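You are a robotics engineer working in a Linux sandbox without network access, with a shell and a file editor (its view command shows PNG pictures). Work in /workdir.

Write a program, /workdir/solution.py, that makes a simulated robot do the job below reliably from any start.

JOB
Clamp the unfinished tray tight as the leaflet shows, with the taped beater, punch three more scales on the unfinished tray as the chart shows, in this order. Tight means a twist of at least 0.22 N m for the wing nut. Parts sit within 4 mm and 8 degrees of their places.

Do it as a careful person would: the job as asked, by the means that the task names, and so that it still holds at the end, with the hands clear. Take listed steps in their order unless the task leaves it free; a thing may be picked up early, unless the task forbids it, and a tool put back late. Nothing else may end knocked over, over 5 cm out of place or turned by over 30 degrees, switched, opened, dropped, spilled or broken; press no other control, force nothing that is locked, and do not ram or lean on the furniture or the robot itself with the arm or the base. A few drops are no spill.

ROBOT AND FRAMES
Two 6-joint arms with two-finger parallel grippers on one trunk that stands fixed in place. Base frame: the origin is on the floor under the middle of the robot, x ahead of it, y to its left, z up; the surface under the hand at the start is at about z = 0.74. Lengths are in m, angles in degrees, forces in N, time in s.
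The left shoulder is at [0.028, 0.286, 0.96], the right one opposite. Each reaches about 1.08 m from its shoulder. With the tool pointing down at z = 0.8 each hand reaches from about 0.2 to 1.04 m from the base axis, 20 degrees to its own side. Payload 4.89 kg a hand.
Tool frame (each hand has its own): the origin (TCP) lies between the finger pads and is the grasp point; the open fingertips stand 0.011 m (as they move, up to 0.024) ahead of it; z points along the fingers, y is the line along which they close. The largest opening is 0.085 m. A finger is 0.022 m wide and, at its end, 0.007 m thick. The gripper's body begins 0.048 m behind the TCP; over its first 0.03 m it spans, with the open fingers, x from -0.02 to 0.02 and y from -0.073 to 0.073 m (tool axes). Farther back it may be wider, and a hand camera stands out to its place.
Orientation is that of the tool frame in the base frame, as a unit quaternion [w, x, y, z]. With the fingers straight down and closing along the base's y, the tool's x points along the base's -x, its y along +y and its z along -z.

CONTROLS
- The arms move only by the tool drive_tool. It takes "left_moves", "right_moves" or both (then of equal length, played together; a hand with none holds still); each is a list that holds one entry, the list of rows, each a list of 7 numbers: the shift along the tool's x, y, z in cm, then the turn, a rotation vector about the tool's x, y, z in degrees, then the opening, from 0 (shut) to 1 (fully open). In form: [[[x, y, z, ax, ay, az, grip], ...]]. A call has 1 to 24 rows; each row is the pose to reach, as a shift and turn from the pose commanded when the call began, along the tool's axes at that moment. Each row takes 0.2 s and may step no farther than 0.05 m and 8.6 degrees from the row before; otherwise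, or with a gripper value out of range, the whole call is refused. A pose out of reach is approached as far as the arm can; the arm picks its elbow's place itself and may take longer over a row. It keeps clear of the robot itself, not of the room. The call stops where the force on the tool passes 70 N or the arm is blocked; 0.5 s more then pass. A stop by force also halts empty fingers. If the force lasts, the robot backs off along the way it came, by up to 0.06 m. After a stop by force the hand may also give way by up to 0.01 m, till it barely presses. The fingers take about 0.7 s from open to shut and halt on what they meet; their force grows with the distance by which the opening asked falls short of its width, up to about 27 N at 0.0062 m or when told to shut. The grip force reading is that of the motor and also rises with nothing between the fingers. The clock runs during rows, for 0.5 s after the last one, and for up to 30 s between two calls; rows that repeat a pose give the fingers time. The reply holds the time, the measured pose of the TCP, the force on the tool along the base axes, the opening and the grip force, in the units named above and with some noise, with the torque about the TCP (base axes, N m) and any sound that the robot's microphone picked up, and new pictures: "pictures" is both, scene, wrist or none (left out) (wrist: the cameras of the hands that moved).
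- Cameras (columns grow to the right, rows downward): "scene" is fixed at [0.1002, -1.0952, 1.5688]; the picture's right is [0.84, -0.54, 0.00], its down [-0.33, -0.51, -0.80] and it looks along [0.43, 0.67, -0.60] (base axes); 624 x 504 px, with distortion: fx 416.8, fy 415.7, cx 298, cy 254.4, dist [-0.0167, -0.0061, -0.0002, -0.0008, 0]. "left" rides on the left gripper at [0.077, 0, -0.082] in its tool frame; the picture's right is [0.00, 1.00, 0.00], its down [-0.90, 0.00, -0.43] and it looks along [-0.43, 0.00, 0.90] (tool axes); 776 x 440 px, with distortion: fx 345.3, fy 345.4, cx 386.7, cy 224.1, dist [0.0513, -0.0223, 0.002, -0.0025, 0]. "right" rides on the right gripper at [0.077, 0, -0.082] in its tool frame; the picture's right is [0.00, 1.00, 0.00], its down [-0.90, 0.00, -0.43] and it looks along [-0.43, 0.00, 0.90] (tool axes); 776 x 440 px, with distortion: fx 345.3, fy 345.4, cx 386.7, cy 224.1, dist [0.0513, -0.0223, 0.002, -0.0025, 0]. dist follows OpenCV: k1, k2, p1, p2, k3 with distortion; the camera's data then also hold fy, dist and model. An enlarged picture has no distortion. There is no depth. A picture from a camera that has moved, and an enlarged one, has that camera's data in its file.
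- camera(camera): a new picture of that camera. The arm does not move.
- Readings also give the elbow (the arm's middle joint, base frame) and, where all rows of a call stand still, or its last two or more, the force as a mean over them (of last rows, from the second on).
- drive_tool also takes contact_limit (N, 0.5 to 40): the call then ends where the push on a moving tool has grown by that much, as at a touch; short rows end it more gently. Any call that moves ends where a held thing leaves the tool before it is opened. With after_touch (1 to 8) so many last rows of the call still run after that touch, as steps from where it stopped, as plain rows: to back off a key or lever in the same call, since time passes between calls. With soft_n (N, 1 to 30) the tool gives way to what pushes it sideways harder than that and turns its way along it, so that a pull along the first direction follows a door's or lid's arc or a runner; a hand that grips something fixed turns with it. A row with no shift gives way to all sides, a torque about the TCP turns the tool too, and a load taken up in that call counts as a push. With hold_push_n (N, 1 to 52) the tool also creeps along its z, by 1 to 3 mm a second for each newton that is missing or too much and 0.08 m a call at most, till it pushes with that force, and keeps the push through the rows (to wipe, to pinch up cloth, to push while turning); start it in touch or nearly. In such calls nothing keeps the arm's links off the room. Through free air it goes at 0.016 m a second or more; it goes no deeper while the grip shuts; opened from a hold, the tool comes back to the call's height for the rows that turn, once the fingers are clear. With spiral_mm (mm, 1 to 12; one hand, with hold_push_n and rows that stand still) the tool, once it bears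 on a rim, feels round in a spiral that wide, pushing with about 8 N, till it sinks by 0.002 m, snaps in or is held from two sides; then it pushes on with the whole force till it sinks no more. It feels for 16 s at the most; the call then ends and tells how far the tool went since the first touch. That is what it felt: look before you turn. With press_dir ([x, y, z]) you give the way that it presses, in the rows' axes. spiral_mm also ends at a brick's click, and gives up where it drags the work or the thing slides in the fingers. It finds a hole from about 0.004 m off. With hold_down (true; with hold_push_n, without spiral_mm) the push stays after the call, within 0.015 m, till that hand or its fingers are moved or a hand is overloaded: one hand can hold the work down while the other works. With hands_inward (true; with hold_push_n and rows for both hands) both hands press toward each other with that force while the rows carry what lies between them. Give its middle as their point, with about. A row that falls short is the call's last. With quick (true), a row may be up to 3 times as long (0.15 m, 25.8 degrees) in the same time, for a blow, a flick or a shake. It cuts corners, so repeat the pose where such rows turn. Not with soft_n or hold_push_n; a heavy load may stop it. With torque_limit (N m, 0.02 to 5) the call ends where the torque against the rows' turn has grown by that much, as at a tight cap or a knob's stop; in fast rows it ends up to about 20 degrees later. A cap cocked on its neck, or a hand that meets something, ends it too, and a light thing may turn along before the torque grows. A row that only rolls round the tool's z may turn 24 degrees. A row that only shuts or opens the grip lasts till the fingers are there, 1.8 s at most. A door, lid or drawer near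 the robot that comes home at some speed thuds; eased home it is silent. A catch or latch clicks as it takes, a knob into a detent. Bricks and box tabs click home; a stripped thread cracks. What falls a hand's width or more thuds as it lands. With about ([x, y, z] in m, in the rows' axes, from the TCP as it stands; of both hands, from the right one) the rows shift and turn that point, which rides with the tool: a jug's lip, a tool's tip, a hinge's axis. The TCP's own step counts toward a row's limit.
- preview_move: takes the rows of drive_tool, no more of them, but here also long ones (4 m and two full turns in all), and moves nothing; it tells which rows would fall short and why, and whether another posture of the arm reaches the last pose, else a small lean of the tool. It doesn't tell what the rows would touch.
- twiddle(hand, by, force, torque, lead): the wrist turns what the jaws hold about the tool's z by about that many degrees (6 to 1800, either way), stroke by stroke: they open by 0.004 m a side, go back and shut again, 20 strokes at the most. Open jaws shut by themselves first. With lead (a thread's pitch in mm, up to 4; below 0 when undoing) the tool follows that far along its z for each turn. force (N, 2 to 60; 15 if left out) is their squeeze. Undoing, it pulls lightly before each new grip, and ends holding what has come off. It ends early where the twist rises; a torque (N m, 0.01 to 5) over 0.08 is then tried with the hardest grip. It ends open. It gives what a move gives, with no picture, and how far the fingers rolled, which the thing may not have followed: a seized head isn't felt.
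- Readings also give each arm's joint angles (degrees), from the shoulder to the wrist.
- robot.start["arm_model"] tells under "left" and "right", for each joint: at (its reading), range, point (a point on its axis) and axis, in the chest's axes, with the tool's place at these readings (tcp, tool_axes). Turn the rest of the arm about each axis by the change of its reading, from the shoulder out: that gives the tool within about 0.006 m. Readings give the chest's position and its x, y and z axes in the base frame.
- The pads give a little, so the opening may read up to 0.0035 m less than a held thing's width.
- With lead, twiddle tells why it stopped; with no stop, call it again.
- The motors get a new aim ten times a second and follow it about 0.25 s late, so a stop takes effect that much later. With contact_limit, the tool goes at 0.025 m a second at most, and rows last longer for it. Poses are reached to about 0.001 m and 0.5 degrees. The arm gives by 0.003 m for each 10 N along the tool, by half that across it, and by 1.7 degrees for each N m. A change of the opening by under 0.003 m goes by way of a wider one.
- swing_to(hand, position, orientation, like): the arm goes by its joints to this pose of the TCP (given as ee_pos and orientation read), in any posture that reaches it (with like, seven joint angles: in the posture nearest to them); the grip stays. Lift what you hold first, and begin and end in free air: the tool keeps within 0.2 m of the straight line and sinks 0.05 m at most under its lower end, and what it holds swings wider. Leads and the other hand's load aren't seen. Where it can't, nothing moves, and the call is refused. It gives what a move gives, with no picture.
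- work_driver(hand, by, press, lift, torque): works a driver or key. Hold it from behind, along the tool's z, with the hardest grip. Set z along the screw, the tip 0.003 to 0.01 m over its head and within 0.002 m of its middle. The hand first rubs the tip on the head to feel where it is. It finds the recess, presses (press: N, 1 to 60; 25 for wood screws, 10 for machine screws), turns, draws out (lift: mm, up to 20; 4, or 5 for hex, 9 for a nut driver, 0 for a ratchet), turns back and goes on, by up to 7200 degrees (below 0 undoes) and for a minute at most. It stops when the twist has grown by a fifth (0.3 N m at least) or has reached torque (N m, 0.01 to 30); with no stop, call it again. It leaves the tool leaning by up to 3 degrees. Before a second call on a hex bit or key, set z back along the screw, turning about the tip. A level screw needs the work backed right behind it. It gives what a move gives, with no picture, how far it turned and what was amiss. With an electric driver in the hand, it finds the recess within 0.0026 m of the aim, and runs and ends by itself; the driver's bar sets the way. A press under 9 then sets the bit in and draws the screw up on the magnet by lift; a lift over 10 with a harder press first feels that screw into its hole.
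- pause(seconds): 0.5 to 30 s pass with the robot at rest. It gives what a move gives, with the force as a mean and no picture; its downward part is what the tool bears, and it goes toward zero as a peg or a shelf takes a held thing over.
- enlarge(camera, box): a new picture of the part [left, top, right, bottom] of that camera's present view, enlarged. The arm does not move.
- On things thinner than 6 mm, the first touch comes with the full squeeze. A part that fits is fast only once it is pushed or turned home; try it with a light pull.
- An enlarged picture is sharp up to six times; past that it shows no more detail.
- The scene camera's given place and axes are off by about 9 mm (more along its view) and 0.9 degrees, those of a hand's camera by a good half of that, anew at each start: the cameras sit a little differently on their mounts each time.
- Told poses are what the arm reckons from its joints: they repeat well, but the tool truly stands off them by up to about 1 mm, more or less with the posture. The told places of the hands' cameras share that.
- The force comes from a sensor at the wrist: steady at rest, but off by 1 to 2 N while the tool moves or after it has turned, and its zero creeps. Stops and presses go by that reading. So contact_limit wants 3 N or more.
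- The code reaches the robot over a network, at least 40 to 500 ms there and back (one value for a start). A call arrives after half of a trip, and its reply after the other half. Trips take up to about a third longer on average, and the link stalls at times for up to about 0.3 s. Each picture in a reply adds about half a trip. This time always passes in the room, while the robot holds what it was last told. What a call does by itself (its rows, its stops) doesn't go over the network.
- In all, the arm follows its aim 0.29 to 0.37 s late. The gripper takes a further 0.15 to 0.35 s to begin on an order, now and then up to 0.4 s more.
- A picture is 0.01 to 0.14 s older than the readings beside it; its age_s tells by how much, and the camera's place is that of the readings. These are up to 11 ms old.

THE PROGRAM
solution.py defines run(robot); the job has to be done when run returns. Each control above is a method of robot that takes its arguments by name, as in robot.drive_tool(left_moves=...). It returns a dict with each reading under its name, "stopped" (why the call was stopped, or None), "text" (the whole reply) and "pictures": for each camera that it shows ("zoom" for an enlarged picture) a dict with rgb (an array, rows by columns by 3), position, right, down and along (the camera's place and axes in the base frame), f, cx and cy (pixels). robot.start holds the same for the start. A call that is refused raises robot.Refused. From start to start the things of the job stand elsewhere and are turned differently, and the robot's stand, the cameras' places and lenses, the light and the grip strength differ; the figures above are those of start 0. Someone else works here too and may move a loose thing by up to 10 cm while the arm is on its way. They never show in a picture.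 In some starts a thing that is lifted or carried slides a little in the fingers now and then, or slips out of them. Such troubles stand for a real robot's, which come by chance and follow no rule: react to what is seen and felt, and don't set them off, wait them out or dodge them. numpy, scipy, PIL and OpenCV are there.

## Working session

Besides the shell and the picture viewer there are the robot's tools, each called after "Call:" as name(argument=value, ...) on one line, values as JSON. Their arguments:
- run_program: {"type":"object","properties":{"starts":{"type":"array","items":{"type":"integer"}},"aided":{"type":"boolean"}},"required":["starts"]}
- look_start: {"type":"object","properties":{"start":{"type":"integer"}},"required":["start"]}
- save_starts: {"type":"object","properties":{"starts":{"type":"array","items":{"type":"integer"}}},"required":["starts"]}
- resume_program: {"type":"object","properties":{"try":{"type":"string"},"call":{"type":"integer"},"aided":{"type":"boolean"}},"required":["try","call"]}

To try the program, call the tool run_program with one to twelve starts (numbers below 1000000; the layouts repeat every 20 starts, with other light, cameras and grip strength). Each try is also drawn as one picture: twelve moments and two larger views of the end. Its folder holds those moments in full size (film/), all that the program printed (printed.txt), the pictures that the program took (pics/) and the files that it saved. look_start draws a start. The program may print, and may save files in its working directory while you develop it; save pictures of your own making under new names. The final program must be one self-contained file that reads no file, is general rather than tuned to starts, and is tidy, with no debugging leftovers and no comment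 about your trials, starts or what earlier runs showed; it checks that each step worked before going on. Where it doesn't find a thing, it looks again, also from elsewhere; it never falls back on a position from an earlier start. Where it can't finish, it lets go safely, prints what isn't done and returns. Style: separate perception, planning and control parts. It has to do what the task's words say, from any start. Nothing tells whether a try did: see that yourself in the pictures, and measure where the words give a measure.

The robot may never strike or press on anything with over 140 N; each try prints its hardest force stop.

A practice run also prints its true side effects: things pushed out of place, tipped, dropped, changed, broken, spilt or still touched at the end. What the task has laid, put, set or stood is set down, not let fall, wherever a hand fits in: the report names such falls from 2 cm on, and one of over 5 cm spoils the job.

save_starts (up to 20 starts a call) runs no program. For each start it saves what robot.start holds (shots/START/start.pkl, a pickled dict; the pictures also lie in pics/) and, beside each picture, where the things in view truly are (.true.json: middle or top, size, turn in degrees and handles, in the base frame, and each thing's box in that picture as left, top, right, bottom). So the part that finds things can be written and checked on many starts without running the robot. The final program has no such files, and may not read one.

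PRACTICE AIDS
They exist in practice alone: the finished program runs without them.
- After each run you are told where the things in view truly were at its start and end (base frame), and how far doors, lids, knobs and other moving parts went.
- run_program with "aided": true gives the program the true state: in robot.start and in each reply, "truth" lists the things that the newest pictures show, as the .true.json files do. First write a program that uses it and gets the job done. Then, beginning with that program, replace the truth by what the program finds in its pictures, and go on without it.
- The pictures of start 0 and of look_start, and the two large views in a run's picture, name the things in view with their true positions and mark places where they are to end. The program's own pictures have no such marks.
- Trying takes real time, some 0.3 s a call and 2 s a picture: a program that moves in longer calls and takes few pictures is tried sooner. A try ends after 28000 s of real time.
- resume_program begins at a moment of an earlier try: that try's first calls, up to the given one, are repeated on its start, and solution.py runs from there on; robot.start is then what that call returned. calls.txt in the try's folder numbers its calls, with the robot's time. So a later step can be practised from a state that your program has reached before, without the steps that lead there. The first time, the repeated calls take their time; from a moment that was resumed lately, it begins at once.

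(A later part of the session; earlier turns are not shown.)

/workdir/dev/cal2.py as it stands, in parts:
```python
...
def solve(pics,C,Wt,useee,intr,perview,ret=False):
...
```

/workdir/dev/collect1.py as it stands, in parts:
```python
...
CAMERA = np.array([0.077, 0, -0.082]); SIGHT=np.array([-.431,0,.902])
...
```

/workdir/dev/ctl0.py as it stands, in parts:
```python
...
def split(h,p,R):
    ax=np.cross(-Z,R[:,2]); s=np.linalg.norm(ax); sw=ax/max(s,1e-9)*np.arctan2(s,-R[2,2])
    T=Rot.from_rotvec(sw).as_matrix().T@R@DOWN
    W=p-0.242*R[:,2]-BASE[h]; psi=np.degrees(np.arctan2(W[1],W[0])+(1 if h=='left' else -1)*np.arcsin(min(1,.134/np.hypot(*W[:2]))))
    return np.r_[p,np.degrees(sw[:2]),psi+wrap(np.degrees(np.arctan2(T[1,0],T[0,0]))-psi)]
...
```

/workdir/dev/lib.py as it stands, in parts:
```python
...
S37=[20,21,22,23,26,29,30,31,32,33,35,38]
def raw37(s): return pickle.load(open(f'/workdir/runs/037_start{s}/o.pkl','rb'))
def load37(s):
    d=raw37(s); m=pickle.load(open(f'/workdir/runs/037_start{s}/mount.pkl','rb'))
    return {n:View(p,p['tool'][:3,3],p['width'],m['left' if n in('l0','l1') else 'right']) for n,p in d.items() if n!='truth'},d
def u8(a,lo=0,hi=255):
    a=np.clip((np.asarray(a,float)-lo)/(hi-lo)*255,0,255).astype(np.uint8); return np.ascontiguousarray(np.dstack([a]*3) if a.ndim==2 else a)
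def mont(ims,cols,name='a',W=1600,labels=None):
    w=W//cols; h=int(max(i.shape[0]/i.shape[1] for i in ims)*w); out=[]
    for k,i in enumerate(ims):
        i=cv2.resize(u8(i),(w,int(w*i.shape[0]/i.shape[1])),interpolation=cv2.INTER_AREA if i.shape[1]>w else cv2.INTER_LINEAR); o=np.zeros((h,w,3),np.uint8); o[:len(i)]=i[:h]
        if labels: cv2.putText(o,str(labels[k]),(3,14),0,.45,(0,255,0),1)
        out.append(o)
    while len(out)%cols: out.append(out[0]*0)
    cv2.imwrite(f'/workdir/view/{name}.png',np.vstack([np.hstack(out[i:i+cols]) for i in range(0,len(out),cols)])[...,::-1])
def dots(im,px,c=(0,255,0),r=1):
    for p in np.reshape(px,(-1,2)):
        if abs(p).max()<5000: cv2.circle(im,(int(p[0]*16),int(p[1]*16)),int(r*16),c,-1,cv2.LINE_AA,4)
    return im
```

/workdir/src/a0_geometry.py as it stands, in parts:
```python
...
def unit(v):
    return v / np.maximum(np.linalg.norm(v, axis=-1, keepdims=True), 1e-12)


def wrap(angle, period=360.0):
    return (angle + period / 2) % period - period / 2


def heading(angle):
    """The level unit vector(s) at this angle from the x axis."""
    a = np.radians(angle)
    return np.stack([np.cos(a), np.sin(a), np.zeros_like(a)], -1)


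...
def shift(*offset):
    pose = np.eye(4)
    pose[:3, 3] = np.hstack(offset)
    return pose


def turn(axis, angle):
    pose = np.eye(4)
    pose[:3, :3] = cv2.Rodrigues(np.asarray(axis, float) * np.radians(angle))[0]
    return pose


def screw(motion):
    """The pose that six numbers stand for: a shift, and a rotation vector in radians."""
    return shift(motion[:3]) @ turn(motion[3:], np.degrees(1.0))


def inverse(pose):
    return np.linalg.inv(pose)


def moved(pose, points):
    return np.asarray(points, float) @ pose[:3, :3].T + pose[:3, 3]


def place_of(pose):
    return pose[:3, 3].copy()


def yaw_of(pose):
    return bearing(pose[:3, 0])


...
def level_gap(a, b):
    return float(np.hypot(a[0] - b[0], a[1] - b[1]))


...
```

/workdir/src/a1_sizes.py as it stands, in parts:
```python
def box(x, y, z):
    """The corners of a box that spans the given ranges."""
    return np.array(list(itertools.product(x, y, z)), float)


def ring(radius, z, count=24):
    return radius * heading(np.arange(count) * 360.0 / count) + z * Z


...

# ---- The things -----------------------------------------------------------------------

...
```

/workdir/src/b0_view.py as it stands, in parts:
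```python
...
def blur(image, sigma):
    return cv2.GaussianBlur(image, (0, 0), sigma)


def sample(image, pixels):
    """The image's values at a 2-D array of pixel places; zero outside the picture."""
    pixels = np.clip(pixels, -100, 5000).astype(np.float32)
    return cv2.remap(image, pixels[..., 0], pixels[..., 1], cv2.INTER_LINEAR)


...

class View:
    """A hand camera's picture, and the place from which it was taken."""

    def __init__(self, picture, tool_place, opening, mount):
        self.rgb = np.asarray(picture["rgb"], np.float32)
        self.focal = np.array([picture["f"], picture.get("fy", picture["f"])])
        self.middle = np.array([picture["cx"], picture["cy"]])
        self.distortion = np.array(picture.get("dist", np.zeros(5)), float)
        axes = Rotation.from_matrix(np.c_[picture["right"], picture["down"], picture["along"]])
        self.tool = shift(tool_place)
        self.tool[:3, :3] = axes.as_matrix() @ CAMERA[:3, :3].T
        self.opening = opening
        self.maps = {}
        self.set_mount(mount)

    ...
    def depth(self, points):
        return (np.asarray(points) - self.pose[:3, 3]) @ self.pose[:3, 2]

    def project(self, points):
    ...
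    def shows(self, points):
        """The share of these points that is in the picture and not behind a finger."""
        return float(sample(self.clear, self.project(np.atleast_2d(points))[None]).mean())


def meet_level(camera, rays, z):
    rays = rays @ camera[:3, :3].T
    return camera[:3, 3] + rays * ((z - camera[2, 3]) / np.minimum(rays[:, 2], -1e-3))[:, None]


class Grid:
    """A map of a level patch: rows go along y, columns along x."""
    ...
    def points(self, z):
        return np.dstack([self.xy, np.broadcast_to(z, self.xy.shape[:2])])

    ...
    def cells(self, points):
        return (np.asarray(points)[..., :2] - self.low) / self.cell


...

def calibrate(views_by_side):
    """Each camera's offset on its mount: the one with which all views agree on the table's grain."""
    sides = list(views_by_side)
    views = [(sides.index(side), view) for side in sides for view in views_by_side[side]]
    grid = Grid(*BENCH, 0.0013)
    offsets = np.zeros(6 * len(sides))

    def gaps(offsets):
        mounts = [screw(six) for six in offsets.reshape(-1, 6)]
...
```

View /workdir/view/a.png

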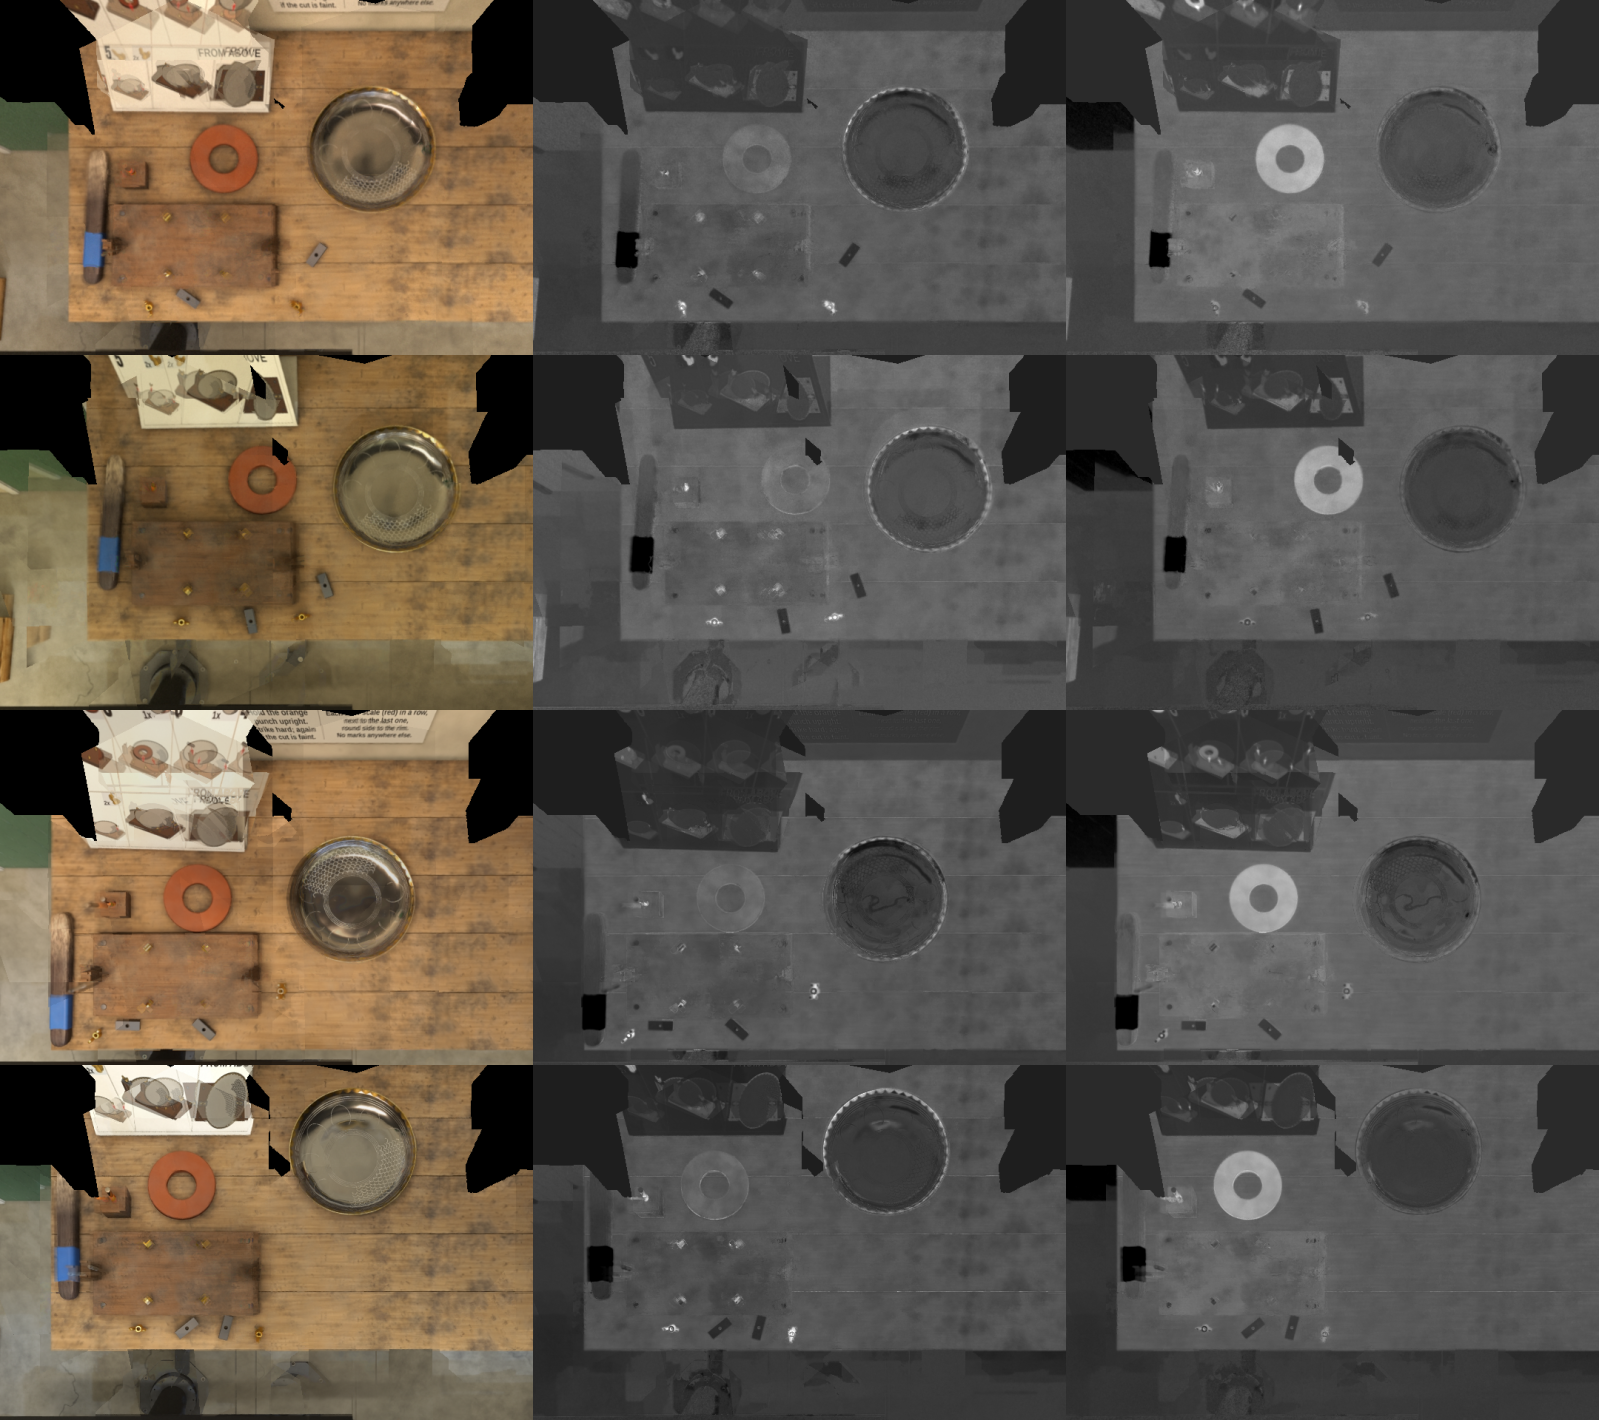

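```bash
cd /workdir/dev; cat > t2.py <<'EOF'
from lib import *
import collections
R=collections.defaultdict(list)
for s in S37:
    V,d=load37(s)
    v=V['r0']; l=np.log(blur(v.rgb,1.5)+4); c=l[...,:2]-l[...,1:]; g=Grid((.3,-.9),(.5,-.5),.004); ref=np.median(sample(c,v.project(g.points(.74))).reshape(-1,2),0)
    T=d['truth']; P=[t for t in T if 'punch' in t['name']][0]['centre']; B=np.array([P[0]-.184,P[1]-.16,.77])
    pts=collections.defaultdict(list)
    for t in T:
        if 'yaw' not in t: continue
        F=shift(t['centre'][:2],.74)@turn(Z,t['yaw']); n=t['name'].split()[-1]
        if n=='pad': pts[n]+=list(moved(F,ring(.066,.014)))
        if n=='strap': pts[n]+=list(moved(F,box((-.025,-.015,.015,.025),(-.005,.005),(.012,))))
        if n=='nut': pts[n]+=list(moved(F,box((-.017,-.013,.013,.017),(0,),(.016,.02))))
        if n=='tray': pts[n]+=list(moved(F,np.vstack([ring(.04,.011),ring(.1,.011)]))); pts['wall']+=list(moved(F,ring(.142,.026))); pts['rim']+=list(moved(F,ring(.158,.041)))
        if n=='beater': pts['tape']+=list(moved(F,box((-.06,-.09,-.12),(-.01,.01),(.03,)))); pts['mid']+=list(moved(F,box((-.02,.02,.06),(-.01,.01),(.03,)))); pts['head']+=list(moved(F,box((.12,.14,.16),(-.01,.01),(.03,))))
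        if n=='punch': pts['sleeve']+=list(moved(F,box((0,),(0,),(.05,.056)))); pts['shank']+=list(moved(F,box((0,),(0,),(.085,))))
    pts['board']=B+box((-.05,0,.05),(-.13,-.03,.03,.13),(0,)); pts['bolt']=B+box((-.0853,.0853),(-.1908,.1908),(0.001,)); pts['stop']=B+box((-.072,.072),(-.072,.072),(0.01,))
    pts['table']=box(np.arange(.36,.42,.01),np.arange(-.95,-.6,.01),(.74,))
    for n,v in V.items():
        if n in('l0','l1'): continue
        l=np.log(blur(v.rgb,.8)+4); c=np.dstack([l[...,:2]-l[...,1:]-ref,l[...,1]]).astype(np.float32)
        for k,p in pts.items():
            px=v.project(np.array(p))[None]; ok=sample(v.clear,px)[0]>.99; R[k]+=list(sample(c,px)[0][ok])
np.set_printoptions(precision=2)
for k,a in R.items(): a=np.array(a); q=[3,20,50,80,97]; print(f'{k:7}',np.percentile(a[:,0],q),np.percentile(a[:,1],q),np.percentile(a[:,0]+a[:,1],q),np.exp(np.percentile(a[:,2],[3,50,97])).round())
# nut side ortho
d=pickle.load(open('/workdir/runs/005_start8/geo.pkl','rb')); c=pickle.load(open('/workdir/runs/006_start8/cal.pkl','rb'))
m,n=calibrate({h:[View(c[f'{h}{i}'],c[f'{h}{i}']['ee'][0],.085,None) for i in range(7)] for h in('right','left')}); pickle.dump(m,open('/workdir/dev/mount8.pkl','wb')); print(n,m['right'][:3,3]*1000)
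def V8(p):
    C=np.c_[p['right'],p['down'],p['along']]@CAMERA[:3,:3].T; return View(p,p['position']-C@CAMERA[:3,3]-Z*.0005,.085,m['right'])
def plane(v,F,xs,zs,cell):
    g=Grid((xs[0],zs[0]),(xs[1],zs[1]),cell); im=u8(sample(v.rgb,v.project(moved(F,g.points(0)))))
    st=.005 if cell<.0002 else .01
    for x in np.arange(np.ceil(xs[0]/st)*st,xs[1],st):
        for z in np.arange(np.ceil(zs[0]/st)*st,zs[1],st): dots(im,g.cells([x,z]),(0,255,255) if abs(x)<1e-6 or abs(z)<1e-6 else (0,0,255),1.5)
    return im[::-1]
mont([plane(V8(d['nut_side']),shift(.454,-.404,.74)@turn(Z,147)@turn(X,90),(-.03,.03),(-.005,.032),.00008),
 plane(V8(d['punch_side']),shift(.639,.03,.748)@turn(Z,90)@turn(Y,-90)@turn(X,90),(0.02,.11),(-.025,.025),.00012),
 plane(V8(d['beater_top']),shift(.524,.15,.76)@turn(Z,-8),(-.2,.2),(-.04,.04),.0005),
 plane(V8(d['beater_side']),shift(.524,.15,.755)@turn(Z,-8)@turn(X,90),(-.2,.2),(-.04,.04),.0005)],2)
EOF
python t2.py
```

```text
pad     [0.3  0.34 0.36 0.39 0.41] [0.04 0.08 0.11 0.15 0.19] [0.35 0.41 0.47 0.53 0.6 ] [ 71.  92. 127.]
tray    [-0.18 -0.14 -0.12 -0.1  -0.07] [-0.26 -0.2  -0.14 -0.12 -0.08] [-0.42 -0.33 -0.26 -0.23 -0.17] [ 42. 103. 164.]
wall    [-0.22 -0.13 -0.1  -0.07 -0.04] [-0.35 -0.2  -0.17 -0.13 -0.05] [-0.57 -0.32 -0.27 -0.21 -0.09] [ 48.  89. 174.]
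rim     [-0.13 -0.06 -0.01  0.05  0.1 ] [-0.09  0.08  0.22  0.41  0.69] [-0.21  0.02  0.21  0.46  0.79] [ 49. 111. 197.]
strap   [-0.24 -0.2  -0.16 -0.14 -0.12] [-0.38 -0.33 -0.28 -0.24 -0.21] [-0.61 -0.52 -0.45 -0.39 -0.33] [ 49. 104. 163.]
nut     [-0.13 -0.01  0.15  0.25  0.28] [-0.05  0.26  0.73  1.02  1.21] [-0.14  0.25  0.88  1.26  1.47] [ 66. 106. 207.]
tape    [-0.71 -0.65 -0.6  -0.54 -0.47] [-0.81 -0.79 -0.76 -0.71 -0.66] [-1.5  -1.43 -1.35 -1.26 -1.14] [ 87. 121. 152.]
mid     [-0.07 -0.05 -0.03 -0.01  0.  ] [-0.24 -0.22 -0.19 -0.16 -0.13] [-0.3  -0.26 -0.22 -0.18 -0.15] [ 57.  86. 129.]
head    [-0.08 -0.06 -0.05 -0.04 -0.03] [-0.16 -0.13 -0.11 -0.1  -0.08] [-0.23 -0.19 -0.17 -0.14 -0.12] [119. 155. 208.]
sleeve  [0.35 0.48 0.55 0.58 0.64] [0.44 0.75 1.05 1.27 1.42] [0.79 1.22 1.61 1.86 2.02] [ 50.  83. 129.]
shank   [-0.14 -0.06  0.19  0.25  0.29] [-0.22 -0.12  0.17  0.25  0.35] [-0.36 -0.2   0.38  0.5   0.62] [ 23.  39. 204.]
board   [-0.01  0.01  0.04  0.08  0.11] [-0.12 -0.09 -0.05 -0.    0.04] [-0.13 -0.07 -0.01  0.08  0.15] [ 70. 103. 137.]
bolt    [-0.2  -0.18 -0.15 -0.13 -0.12] [-0.34 -0.31 -0.27 -0.23 -0.21] [-0.53 -0.47 -0.43 -0.37 -0.33] [ 55.  93. 153.]
stop    [-0.24 -0.15 -0.01  0.06  0.17] [-0.26  0.05  0.48  0.65  0.84] [-0.48 -0.1   0.47  0.71  0.97] [ 97. 162. 256.]
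table   [-0.03 -0.01  0.    0.01  0.02] [-0.07 -0.03  0.    0.03  0.05] [-0.09 -0.04  0.    0.04  0.07] [103. 135. 178.]
5456 [-3.34 -2.36 -9.28]
```

View /workdir/view/a.png

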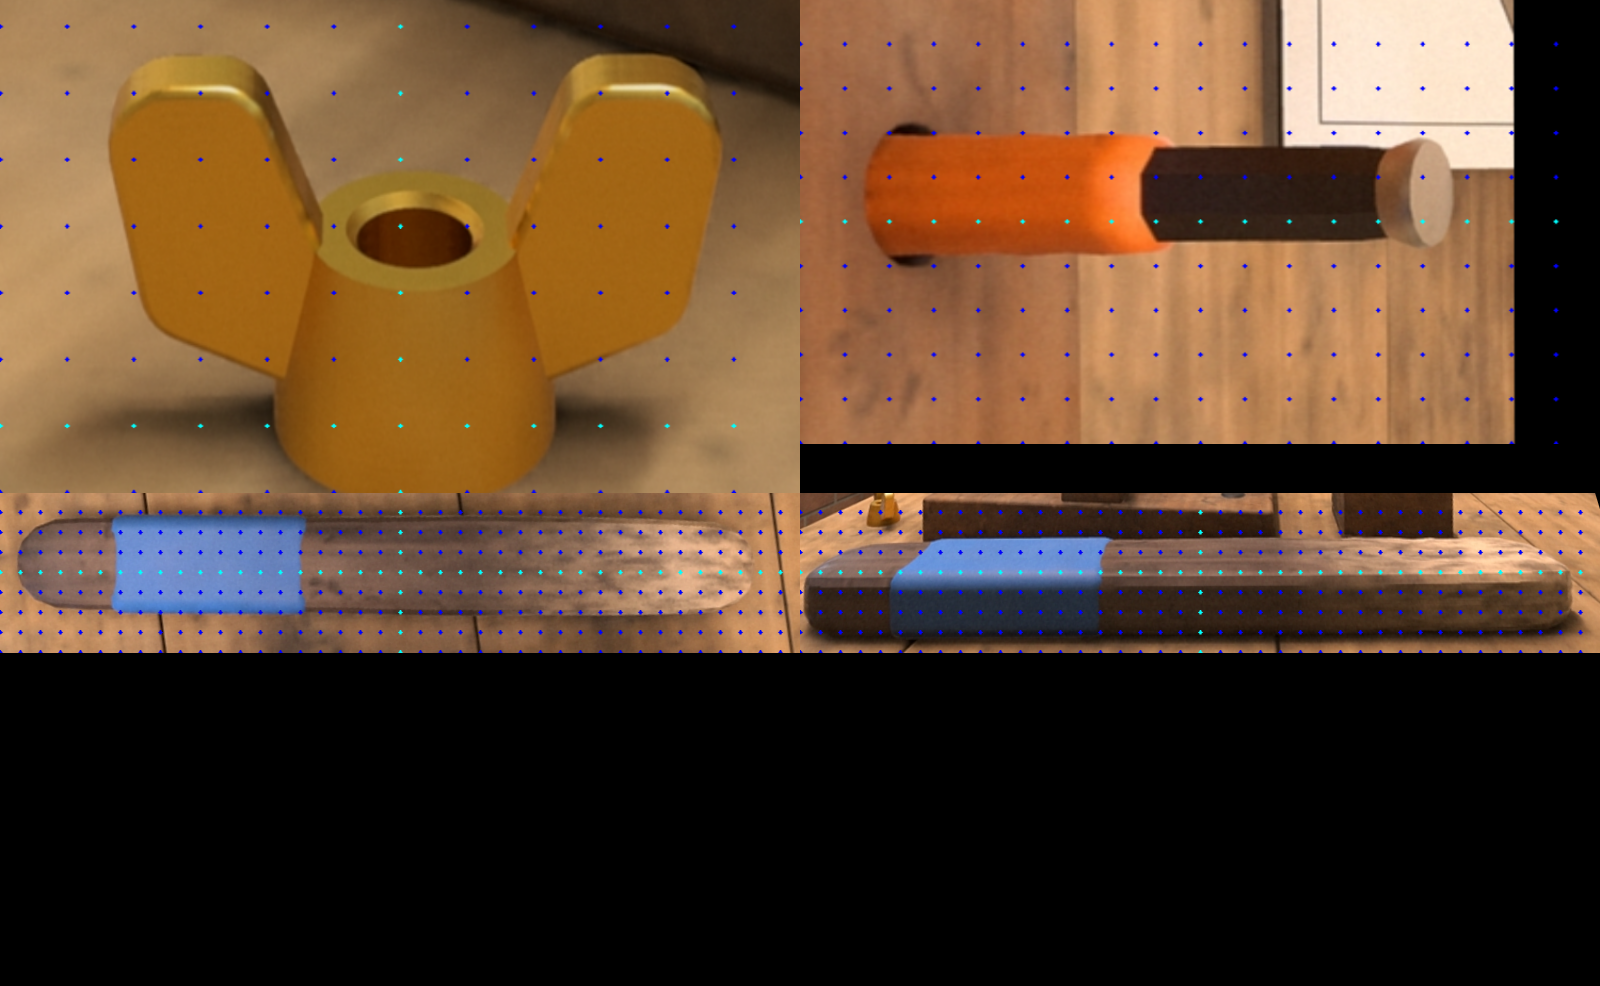

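```bash
cd /workdir/src
python - <<'EOF'
s=open('a1_sizes.py').read()
s=s[:s.index('# ---- The things')]+'''# ---- The things: each has its own frame, with the origin in the middle of its foot -----

TABLE = 0.740
BOARD_HALF, BOARD_TOP = (0.109, 0.217), 0.030
STUD_Y, STUD_TOP, HEEL_Y, HEEL_TOP = 0.179, 0.1207, 0.205, 0.087
BLOCK_HALF, BLOCK_TOP, HOLE_FLOOR = 0.032, 0.045, 0.008
PAD_OUTER, PAD_INNER, PAD_TOP = 0.0915, 0.041, 0.014
TRAY_RADIUS, TRAY_TOP = 0.161, 0.042
STRAP_HALF, STRAP_TOP = (0.033, 0.012), 0.012
NUT_SPAN, NUT_TOP = 0.046, 0.0265
BEATER_HALF, BEATER_TOP = (0.179, 0.0235), 0.030
PUNCH_LENGTH, SLEEVE_RADIUS = 0.096, 0.0066

SCALE_RADIUS, FIELD_BEARING = 0.0064, 25.4
ROW_RADII = 0.0754 + 0.0078 * np.arange(8)
ROW_SLOTS = (36, 40, 43, 47, 51, 55, 59, 62)
FIELD_SPANS = ((-5, 5), (-6, 5), (-7, 6), (-8, 7), (-8, 7), (-10, 7), (-10, 8), (-11, 8))


def tray_height(radius):
    """The height of the tray's inner face over its foot."""
    return np.interp(radius, [0.105, 0.110, 0.115, 0.120, 0.125, 0.130, 0.1426, 0.148, 0.159],
                     [0.011, 0.0119, 0.0129, 0.0142, 0.0159, 0.0182, 0.0267, 0.0327, 0.042])


def on_tray(points):
    return np.c_[points[:, :2], tray_height(np.hypot(points[:, 0], points[:, 1]))]


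def slot_pose(row, index):
    """A scale's place in the tray's frame, x toward the rim. The index falls clockwise."""
    angle = FIELD_BEARING + (index + row % 2 / 2) * 360.0 / ROW_SLOTS[row]
    return turn(Z, angle) @ shift(ROW_RADII[row], 0, tray_height(ROW_RADII[row]))


def scale_arc(slot, count=9, half_angle=75):
    return on_tray(moved(slot, SCALE_RADIUS * heading(np.linspace(-half_angle, half_angle, count))))


'''
open('a1_sizes.py','w').write(s)
s=open('b0_view.py').read()
s=s.replace('''    def __init__(self, picture, tool_place, opening, mount):
''','''    def __init__(self, picture, tool_place, opening, mount=None, wood=None):
''').replace('''        self.opening = opening
''','''        self.opening, self.wood = opening, wood
''')
s=s.replace('''

def meet_level(''','''
    def pixel_size(self, point):
        return max(float(self.depth(point)), 0.02) / self.focal[0]

    def tint(self):
        """Red over green and green over blue, as logarithms: colour without brightness."""
        level = np.log(blur(self.rgb, 0.9) + 4)
        return level[..., :2] - level[..., 1:]

    def colour(self, name):
        """How much each pixel is of the named colour, from 0 to 1, judged against the table's wood."""
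        if name not in self.maps:
            red, yellow = (self.tint() - self.wood).astype(np.float32).transpose(2, 0, 1)
            self.maps[name] = COLOURS[name](red, yellow)
        return self.maps[name]


def meet_level(''')
s=s.replace('''class View:''','''def ramp(value, start, end):
    return np.clip((value - start) / (end - start), 0, 1)


COLOURS = {
    "brass": lambda red, yellow: ramp(yellow, 0.10, 0.45) * ramp(red, 0.48, 0.36),
    "red": lambda red, yellow: ramp(red, 0.12, 0.28) * ramp(yellow, 0.65, 0.40),
    "orange": lambda red, yellow: ramp(red, 0.24, 0.42) * ramp(yellow, 0.20, 0.50),
    "steel": lambda red, yellow: ramp(red + yellow, -0.13, -0.35) * ramp(red + yellow, -1.1, -0.8),
    "dull": lambda red, yellow: ramp(red + yellow, -0.06, -0.20),
    "blue": lambda red, yellow: ramp(red + yellow, -0.68, -1.00),
    "wood": lambda red, yellow: ramp(np.hypot(red, 0.6 * yellow), 0.14, 0.09),
}


class View:''')
s=s.replace('''def calibrate(''','''def wood_tint(views):
    """The table's colour to one camera: the commonest of the warm colours that it sees."""
    tints = np.vstack([view.tint()[view.clear > 0][::7] for view in views])
    warmth = tints.sum(1)
    tints = tints[warmth > np.percentile(warmth, 93) - 0.2]
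    counts, reds, yellows = np.histogram2d(*tints.T, bins=np.arange(-0.2, 1.2, 0.01))
    i, j = np.unravel_index(blur(counts, 2.0).argmax(), counts.shape)
    return np.array([reds[i], yellows[j]]) + 0.005


def calibrate(''')
open('b0_view.py','w').write(s)
EOF
cat > b1_fit.py <<'EOF'
# ---- Fitting a shape's outline to pictures --------------------------------------------

LEVEL = np.array([0.02, 0.02, 0, 0, 0, 0.5])
FREE = np.array([0.02, 0.02, 0.02, 0.3, 0.3, 0.5])


class Shape:
    """What a thing looks like: convex solids of a colour each, and curves ("edge" or bright "line")."""

    def __init__(self, solids=(), curves=(), spacing=0.002):
        self.solids, self.spacing = solids, spacing
        self.curves = {}
        for cue in {cue for _, cue in curves}:
            lines = [line for line, its_cue in curves if its_cue == cue]
            self.curves[cue] = (np.vstack(lines), unit(np.vstack([np.gradient(p, axis=0) for p in lines])))

    def outline(self, pose, view, with_curves=True):
        """The outline as seen: a list of (cue, points in the thing's frame, normals in the picture)."""
        parts, hulls = [], []
        for corners, cue in self.solids:
            pixels = view.project(moved(pose, corners))
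            order = cv2.convexHull(pixels.astype(np.float32), returnPoints=False)[:, 0]
            loop = np.r_[order, order[0]]
            sides = np.diff(pixels[loop], axis=0)
            normals = unit(sides[:, ::-1] * [1, -1])
            lengths = np.r_[0, np.cumsum(np.linalg.norm(np.diff(corners[loop], axis=0), axis=1))]
            marks = np.arange(self.spacing / 2, lengths[-1], self.spacing)
            points = np.stack([np.interp(marks, lengths, axis) for axis in corners[loop].T], 1)
            parts.append((cue, points, normals[np.searchsorted(lengths, marks) - 1]))
            hulls.append((normals, (normals * pixels[order]).sum(1)))
        for cue, (points, tangents) in self.curves.items() if with_curves else ():
            along = view.project(moved(pose, points + 1e-4 * tangents)) - view.project(moved(pose, points))
            parts.append((cue, points, unit(along[:, ::-1] * [1, -1])))
        seen = []
        for k, (cue, points, normals) in enumerate(parts):
            placed = moved(pose, points)
            pixels = view.project(placed)
            keep = (sample(view.clear, pixels[None])[0] > 0.99) & (view.depth(placed) > 0.02)
            for j, (planes, offsets) in enumerate(hulls):
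                if j != k and k < len(hulls) and (j < k or parts[j][0] == cue):
                    keep &= (pixels @ planes.T - offsets).max(1) > 1.5
            if keep.any():
                seen.append((cue, points[keep], normals[keep]))
        return seen


def across(view, image, pixels, normals, offsets):
    """An image's values along the outline's normals, averaged over a short stretch of the outline."""
    places = pixels[:, None] + offsets[..., None] * normals[:, None]
    along = normals[:, None, ::-1] * [1.2, -1.2]
    values = sum(sample(image, places + k * along) for k in (-1, 0, 1)) / 3
    return values, sample(view.clear, places) > 0.99


def cue_strength(view, cue, pixels, normals, offsets, width):
    """How strongly the cue shows at each offset along each normal; width is its blur, in offsets."""
    def smooth(rows, sigma):
        return cv2.GaussianBlur(rows, (int(3 * sigma) * 2 + 3, 1), sigma, borderType=cv2.BORDER_REPLICATE)

    values, clear = across(view, view.colour(cue) if cue in COLOURS else view.rgb, pixels, normals, offsets)
    if cue == "line":
        level = np.log(values.mean(2) + 25)
        strength = 12 * (smooth(level, width) - smooth(level, 2.2 * width))
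    elif cue == "edge":
        level = np.log(smooth(values, width) + 30)
        slope = np.gradient(level - 0.6 * level.mean(2, keepdims=True), axis=1)
        strength = 12 * width * np.linalg.norm(slope, axis=2)
    else:
        strength = -3 * width * np.gradient(smooth(values, width), axis=1)
    strength = np.maximum(strength, 0) * (smooth(clear.astype(np.float32), 2 * width) > 0.98)
    return strength / (strength.max(1, keepdims=True) + 0.25)


def fit_once(shape, pose, views, reach, freedom, pivot, fine):
    """Move the pose so that its outline falls on what the pictures show within reach of it."""
    steps = np.linspace(-1.25, 1.25, 51)
    nudges = [pivot @ screw(1e-4 * row) @ inverse(pivot) @ pose for row in np.diag(freedom)]
    slopes, strengths = [], []
    for view in views:
        for cue, points, normals in shape.outline(pose, view, fine):
            placed = moved(pose, points)
            pixels = view.project(placed)
            span = np.maximum(reach * view.focal[0] / view.depth(placed), 3.0)[:, None]
            width = max(1.0, 16 / span.mean())
            cue = "edge" if fine and cue in COLOURS else cue
            strengths.append(cue_strength(view, cue, pixels, normals, span * steps, width) ** 3)
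            drift = [((view.project(moved(nudge, points)) - pixels) * normals).sum(1) for nudge in nudges]
            slopes.append(np.stack(drift, 1) / span * 1e4)
    if not slopes:
        return pose
    slopes, strengths, change = np.vstack(slopes), np.vstack(strengths), np.zeros(6)
    for window in np.geomspace(0.7, 0.15, 9):
        weights = strengths * np.exp(-0.5 * ((steps - (slopes @ change)[:, None]) / window) ** 2)
        aims = weights @ steps / (weights.sum(1) + 1e-9)
        weighted = slopes.T * weights.max(1)
        change = np.linalg.solve(weighted @ slopes + 4 * window ** 2 * np.eye(6), weighted @ aims)
    return pivot @ screw(change * freedom) @ inverse(pivot) @ pose


def fit(shape, pose, views, reaches, freedom=LEVEL, pivot=None):
    """Fit in passes of falling reach: by colour first, by sharp edges and curves at the end.

    freedom gives how far the pose may be off along and about the pivot's axes.
    """
    for reach in reaches:
        about = shift(place_of(pose)) if pivot is None else pivot
        pose = fit_once(shape, pose, views, reach, freedom, about, fine=reach < 0.0026)
    return pose


def likeness(shape, pose, views):
    """How much of the shape's outline shows as a border of its colour, from 0 to 1."""
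    borders = [np.zeros(12)]
    for view in views:
        step = max(0.0015 / view.pixel_size(place_of(pose)), 1.6)
        for cue, points, normals in shape.outline(pose, view, with_curves=False):
            if cue in COLOURS:
                pixels = view.project(moved(pose, points))
                values, clear = across(view, view.colour(cue), pixels, normals, np.array([[-step, step]]))
                borders.append((values[:, 0] - values[:, 1])[clear.all(1)])
    return float(np.concatenate(borders).mean())


EOF
cat > b2_shapes.py <<'EOF'
# ---- What the things look like --------------------------------------------------------


def lathe(*profile, count=24):
    return np.vstack([ring(radius, z, count) for radius, z in profile])


def nut_wing(side):
    edge = [(7, 15), (10, 5.3), (18.8, 8.5), (20.5, 10.8), (23, 22), (22, 25), (19.9, 26.5), (13.9, 26.5),
            (11.6, 25)]
    return np.array([(side * x, y, z) for x, z in edge for y in (-2.8, 2.8)]) / 1000


def beater_length(*sections):
    """A length of the beater, from its cross-sections (x, half width, half height)."""
    corners = [(1, 0.62), (0.78, 1)]
    return np.array([(x, sy * a * half_y, BEATER_TOP / 2 + sz * b * half_z) for x, half_y, half_z in sections
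                     for a, b in corners for sy in (-1, 1) for sz in (-1, 1)])


STOPS = [moved(turn(Z, angle), box((0.094, 0.110), (-0.008, 0.008), (BOARD_TOP, BOARD_TOP + 0.016)))
         for angle in (45, 135, 225, 315)]
BOLTS = [place + lathe((0.0075, 0), (0.007, 0.001))
         for place in box((-0.0853, 0.0853), (-0.1908, 0.1908), (BOARD_TOP,))]
RINGS = [on_tray(ring(radius, 0, 60)) for radius in (0.066, 0.070, 0.074, 0.078, 0.1426, 0.1452, 0.1478)]
FIELD = [scale_arc(slot_pose(row, index), 7)
         for row, (first, last) in enumerate(FIELD_SPANS) for index in range(first, last + 1)]

SHAPES = {
    "board": Shape([(stop, "brass") for stop in STOPS] + [(bolt, "steel") for bolt in BOLTS]),
    "stud": Shape([(lathe((0.004, -0.034), (0.004, -0.0008), (0.0032, 0)), "steel")], spacing=0.0007),
    "block": Shape([(box(*[(-BLOCK_HALF, BLOCK_HALF)] * 2, (BLOCK_TOP,)), "edge")]),
    "pad": Shape([(lathe((PAD_OUTER, 0), (PAD_OUTER, 0.0125), (0.090, PAD_TOP), count=72), "red")],
                 [(ring(PAD_INNER, PAD_TOP, 48), "edge")], spacing=0.005),
    "tray": Shape([(ring(0.154, 0.038, 90), "dull")], spacing=0.006),
    "chasing": Shape(curves=[(line, "line") for line in RINGS + FIELD]),
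    "strap": Shape([(box(*[(-half, half) for half in STRAP_HALF], (0, STRAP_TOP)), "steel")],
                   [(ring(0.005, STRAP_TOP, 32), "edge")]),
    "nut": Shape([(lathe((0.0105, 0), (0.0105, 0.0015), (0.0077, 0.0152)), "brass"),
                  (nut_wing(1), "brass"), (nut_wing(-1), "brass")], spacing=0.0012),
    "beater": Shape([(beater_length((-0.132, 0.0238, 0.0153), (-0.040, 0.0238, 0.0153)), "blue"),
                     (beater_length((-0.179, 0.008, 0.007), (-0.173, 0.017, 0.012), (-0.158, 0.0225, 0.0145),
                                    (0.145, 0.0235, 0.015), (0.171, 0.017, 0.012), (0.179, 0.008, 0.007)),
                      "dull")], spacing=0.004),
    "punch": Shape([(lathe((SLEEVE_RADIUS, 0.025), (SLEEVE_RADIUS, 0.064)), "orange"),
                    (lathe((0.0052, 0.064), (0.0052, 0.091), (0.006, PUNCH_LENGTH)), "edge")], spacing=0.001),
}


EOF
cat >> ../dev/lib.py <<'EOF'
def load37(s):
    d=raw37(s); m=pickle.load(open(f'/workdir/runs/037_start{s}/mount.pkl','rb'))
    V={n:View(p,p['tool'][:3,3],p['width'],m['left' if n in('l0','l1') else 'right']) for n,p in d.items() if n!='truth'}
    w=wood_tint([V[f'r{i}'] for i in range(8)]); wl=wood_tint([V['l0'],V['l1']])
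    for n,v in V.items(): v.wood=wl if n in('l0','l1') else w
    return V,d
def tpose(t): return shift(t['centre'][:2],t['foot_top_z'][0])@turn(Z,t['yaw'])
def draw(v,shape,pose,im=None,c=(0,255,0),r=1,crop=None):
    im=u8(v.rgb*(.6+.4*v.clear[...,None])) if im is None else im; P=[]
    for cue,p,n in shape.outline(pose,v): P.append(v.project(moved(pose,p))); dots(im,P[-1],c,r)
    if crop and P:
        P=np.vstack(P); m=(P.min(0)+P.max(0))/2; h=int(np.ptp(P,axis=0).max()*crop); im=cv2.getRectSubPix(im,(h,h),tuple(map(float,m)))
    return im
EOF
cd ../dev; cat > t3.py <<'EOF'
from lib import *
import collections
E=collections.defaultdict(list); ims=[]; rng=np.random.default_rng(0)
for s in S37:
    V,d=load37(s); T=d['truth']
    P=[t for t in T if 'punch' in t['name']][0]['centre']; B=shift(round(P[0]-.184,3),P[1]-.16,.74)
    t0=time.time(); b=fit(SHAPES['board'],shift(.004,-.004,0)@B,[V['board']],(.01,.005,.002,.001)); b2=fit(SHAPES['board'],shift(.004,-.004,0)@B,[V[f'r{i}'] for i in range(8)],(.01,.005,.002,.001))
    E['board'].append(np.r_[(b-B)[:2,3]*1000,yaw_of(b),likeness(SHAPES['board'],b,[V['board']]),(b2-B)[:2,3]*1000,yaw_of(b2)])
    o=[]
    for k in(1,-1):
        S=B@shift(0,k*STUD_Y,STUD_TOP); vs=[V[n] for n in(f'stud{k}0',f'stud{k}1') if n in V]
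        f=fit(SHAPES['stud'],S,vs,(.003,.0015,.0008),np.r_[.003,.003,.003,0,0,0]); o+=list((f-S)[:3,3]*1000)
    E['stud'].append(o); print(s,V['r0'].wood,V['l0'].wood,np.round(E['board'][-1],2),np.round(o,2))
    if s in(20,23): ims+=[draw(V['board'],SHAPES['board'],b)[:,:440],draw(vs[0],SHAPES['stud'],f,crop=1.4)]
    for n,v in V.items():
        k=n.rstrip('0123456789')
        if k in('nut','strap','pad','beater','tray','punch'):
            c=[t for t in d[n]['truth'] if k in t['name']]; c.sort(key=lambda t:level_gap(t['centre'],v.tool[:,3])); G=tpose(c[0])
            if v.shows(moved(G,ring(.02,.01)))<.9 and k!='beater': continue
            p=shift(*rng.normal(0,.003,2),0)@G@turn(Z,rng.normal(0,6 if k in('nut','strap') else .5))
            if k=='tray': p=fit(SHAPES[k],p,[v],(.015,.008)); E['tray0'].append(np.r_[(p-G)[:2,3]*1000,likeness(SHAPES[k],p,[v])]); k='chasing'; p=fit(SHAPES[k],p,[v],(.0025,.002,.001))
            else: p=fit(SHAPES[k],p,[v],(.01,.005,.003,.0015,.001))
            e=(p-G)[:3,3]*1000; E[k].append(np.r_[(inverse(G)[:3,:3]@e if k=='beater' else v.tool[:3,:3].T@e)[:2],wrap(yaw_of(p)-yaw_of(G)),likeness(SHAPES[k],p,[v])])
            if s in(20,23): ims.append(draw(v,SHAPES[k],p,crop=1.2))
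for k,e in E.items(): e=np.array(e); print(k,len(e),e.mean(0).round(2),e.std(0).round(2),e.min(0).round(2),e.max(0).round(2))
mont(ims[:18],6)
EOF
python t3.py
```

```text
20 [0.285 0.425] [0.215 0.335] [0.54 0.9  0.01 0.58 0.16 0.48 0.02] [-0.24  1.14  1.04  0.73  0.59  0.77]
21 [0.195 0.345] [0.215 0.335] [ 0.18  0.06  0.    0.58 -0.13 -0.46 -0.02] [ 0.12  0.08 -0.82  0.32 -0.32 -1.25]
22 [0.215 0.345] [0.225 0.335] [-0.18  0.45 -0.    0.62 -0.    0.49  0.04] [-0.58  0.38  0.03  0.16  0.46 -0.79]
23 [0.245 0.485] [0.235 0.395] [-0.32  0.53  0.02  0.59  0.04  0.39  0.01] [-0.36  0.78 -0.52  0.23  0.6  -1.2 ]
26 [0.275 0.405] [0.275 0.385] [-0.86  0.18  0.03  0.58 -1.09  0.17  0.12] [-1.28  0.43  0.39 -0.15  0.78 -0.02]
29 [0.245 0.375] [0.325 0.435] [-0.2   0.94  0.03  0.6  -0.2   0.87  0.03] [-0.98  0.84 -0.71  0.1   0.89 -0.77]
30 [0.265 0.395] [0.265 0.395] [0.7  1.71 0.15 0.58 0.36 1.62 0.14] [-0.86  2.77 -3.77  2.1   1.65 -2.58]
31 [0.265 0.385] [0.265 0.385] [0.7  0.6  0.06 0.58 0.56 0.23 0.05] [-0.39  0.48  0.4   0.55  0.41 -0.31]
32 [0.225 0.365] [0.175 0.355] [-0.17  0.98  0.01  0.61  0.19  0.95 -0.03] [-1.04  1.08  0.55  0.64  1.   -1.14]
33 [0.295 0.415] [0.325 0.435] [ 0.11  1.33 -0.06  0.61  0.02  0.79  0.04] [-0.64  1.2   0.8   0.85  1.09 -1.07]
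35 [0.255 0.425] [0.275 0.435] [0.18 0.97 0.03 0.6  0.27 0.83 0.02] [-0.49  1.31 -0.99  0.92  1.07 -0.85]
38 [0.235 0.405] [0.245 0.395] [-0.27  0.54  0.02  0.58 -0.6   0.46  0.06] [-0.84  1.23 -3.08  0.52  0.92  0.15]
board 12 [ 0.03  0.76  0.02  0.59 -0.03  0.57  0.04] [0.44 0.45 0.05 0.01 0.43 0.49 0.05] [-0.86  0.06 -0.06  0.58 -1.09 -0.46 -0.03] [0.7  1.71 0.15 0.62 0.56 1.62 0.14]
stud 12 [-0.63  0.98 -0.56  0.58  0.76 -0.76] [0.37 0.66 1.44 0.55 0.46 0.81] [-1.28  0.08 -3.77 -0.15 -0.32 -2.58] [0.12 2.77 1.04 2.1  1.65 0.77]
tray0 23 [0.65 2.27 0.32] [2.05 3.09 0.09] [-4.59 -1.9   0.13] [3.01 8.45 0.43]
chasing 23 [0.35 2.25 0.45 0.  ] [1.91 2.76 3.53 0.  ] [-1.79 -1.14 -6.66  0.  ] [5.72 8.95 7.17 0.  ]
strap 24 [-3.79  0.69 -0.05  0.75] [1.22 0.38 0.3  0.01] [-4.74 -0.1  -0.49  0.72] [0.26 1.26 0.51 0.76]
nut 21 [-0.29  0.9  -0.14  0.88] [0.42 0.57 0.32 0.07] [-0.85 -0.01 -0.62  0.72] [0.37 2.19 0.65 0.92]
pad 12 [-0.37  0.52 -1.15  0.89] [0.49 0.72 1.66 0.01] [-1.03 -0.99 -4.11  0.85] [0.37 2.34 0.84 0.9 ]
punch 12 [  0.77   0.72 -19.78   0.5 ] [ 5.34  0.73 25.74  0.17] [ -4.93  -0.36 -54.53   0.07] [14.06  2.54 43.8   0.69]
beater 12 [ 0.25  0.12 -0.13  0.68] [1.16 0.96 0.38 0.05] [-0.96 -1.42 -0.73  0.59] [2.9  2.49 0.66 0.76]
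```

View /workdir/view/a.png

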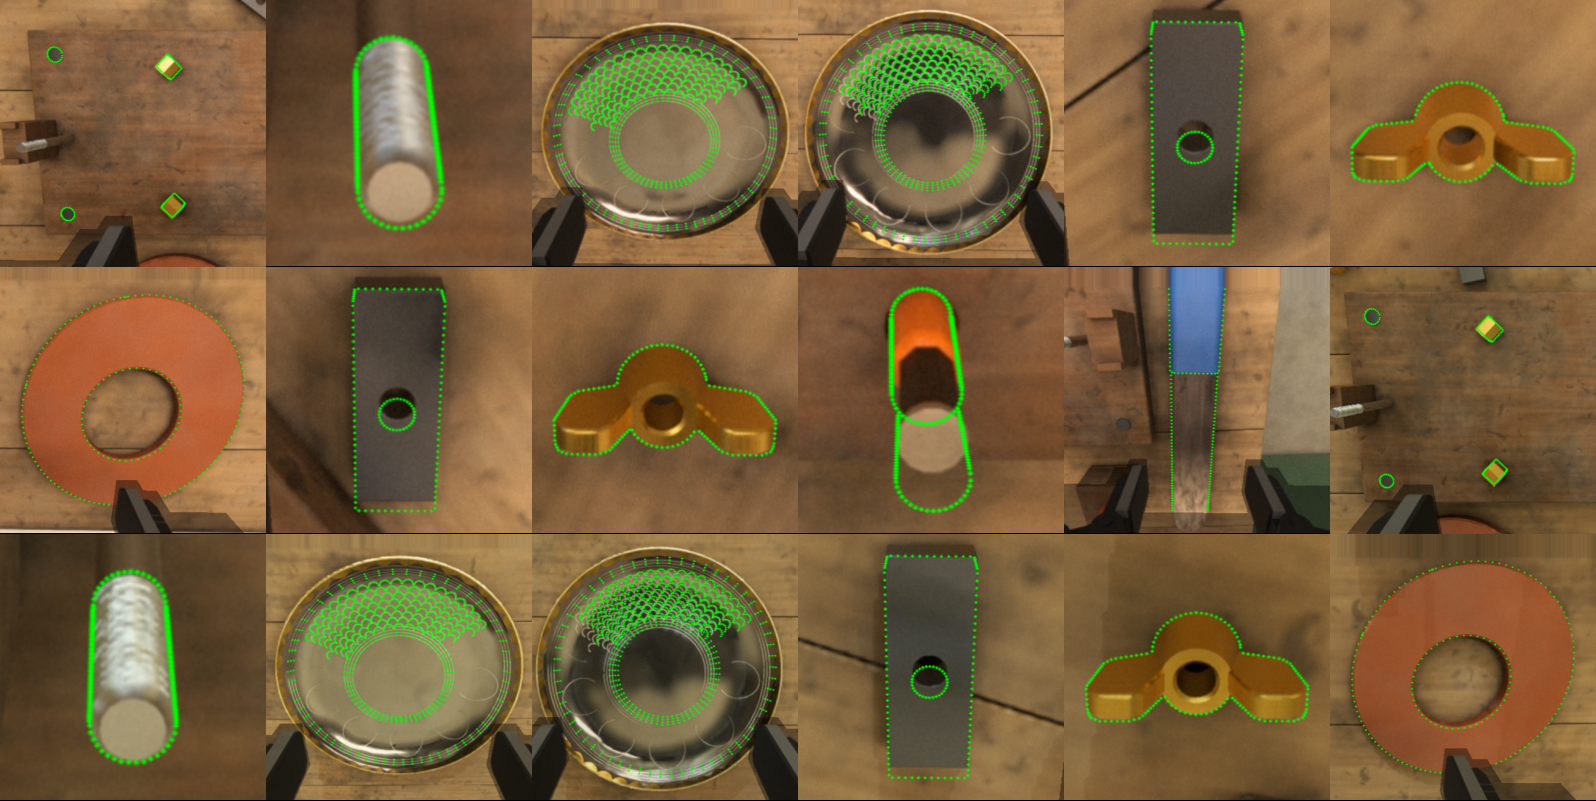

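```bash
cd /workdir/dev; cat > t4.py <<'EOF'
from lib import *
V,d=load37(20)
for n in('stud10','strap1','board'): print({k:v for k,v in d[n].items() if k in('f','cx','cy','fy','dist')},d[n]['rgb'].shape)
v=V['strap1']; c=[t for t in d['strap1']['truth'] if 'strap' in t['name']]; G=tpose(c[0]); print(c[0]); p=G
for r in(.01,.005,.003,.0015,.001):
    p=fit(SHAPES['strap'],p,[v],(r,)); print(r,v.tool[:3,:3].T@(p-G)[:3,3]*1000)
mont([draw(v,SHAPES['strap'],G),u8(v.colour('steel'),0,1),u8(V['tray0'].colour('dull'),0,1),u8(V['tray0'].colour('brass'),0,1)],2)
EOF
python t4.py; grep -n "enlarge" ../runs/037_start20/calls.txt | head -3; cat ../runs/037_start20/pics/021_zoom.json
```

```text
{'f': 1135.6, 'cx': 390.8, 'cy': 151.5} (443, 776, 3)
{'f': 707.9, 'cx': 391.7, 'cy': 214.7} (443, 776, 3)
{'f': 566.0, 'cx': 387.9, 'cy': 268.3} (443, 776, 3)
{'name': 'clamp strap', 'centre': [0.312, -0.109, 0.746], 'size': [0.066, 0.024, 0.012], 'yaw': 55.0, 'tilt': 0, 'foot_top_z': [0.74, 0.752]}
0.01 [0. 0. 0.]
0.005 [0. 0. 0.]
0.003 [0. 0. 0.]
0.0015 [0. 0. 0.]
0.001 [0. 0. 0.]
23:23 38.1 s enlarge
25:25 41.8 s enlarge
27:27 44.0 s enlargecat: ../runs/037_start20/pics/021_zoom.json: No such file or directory
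```

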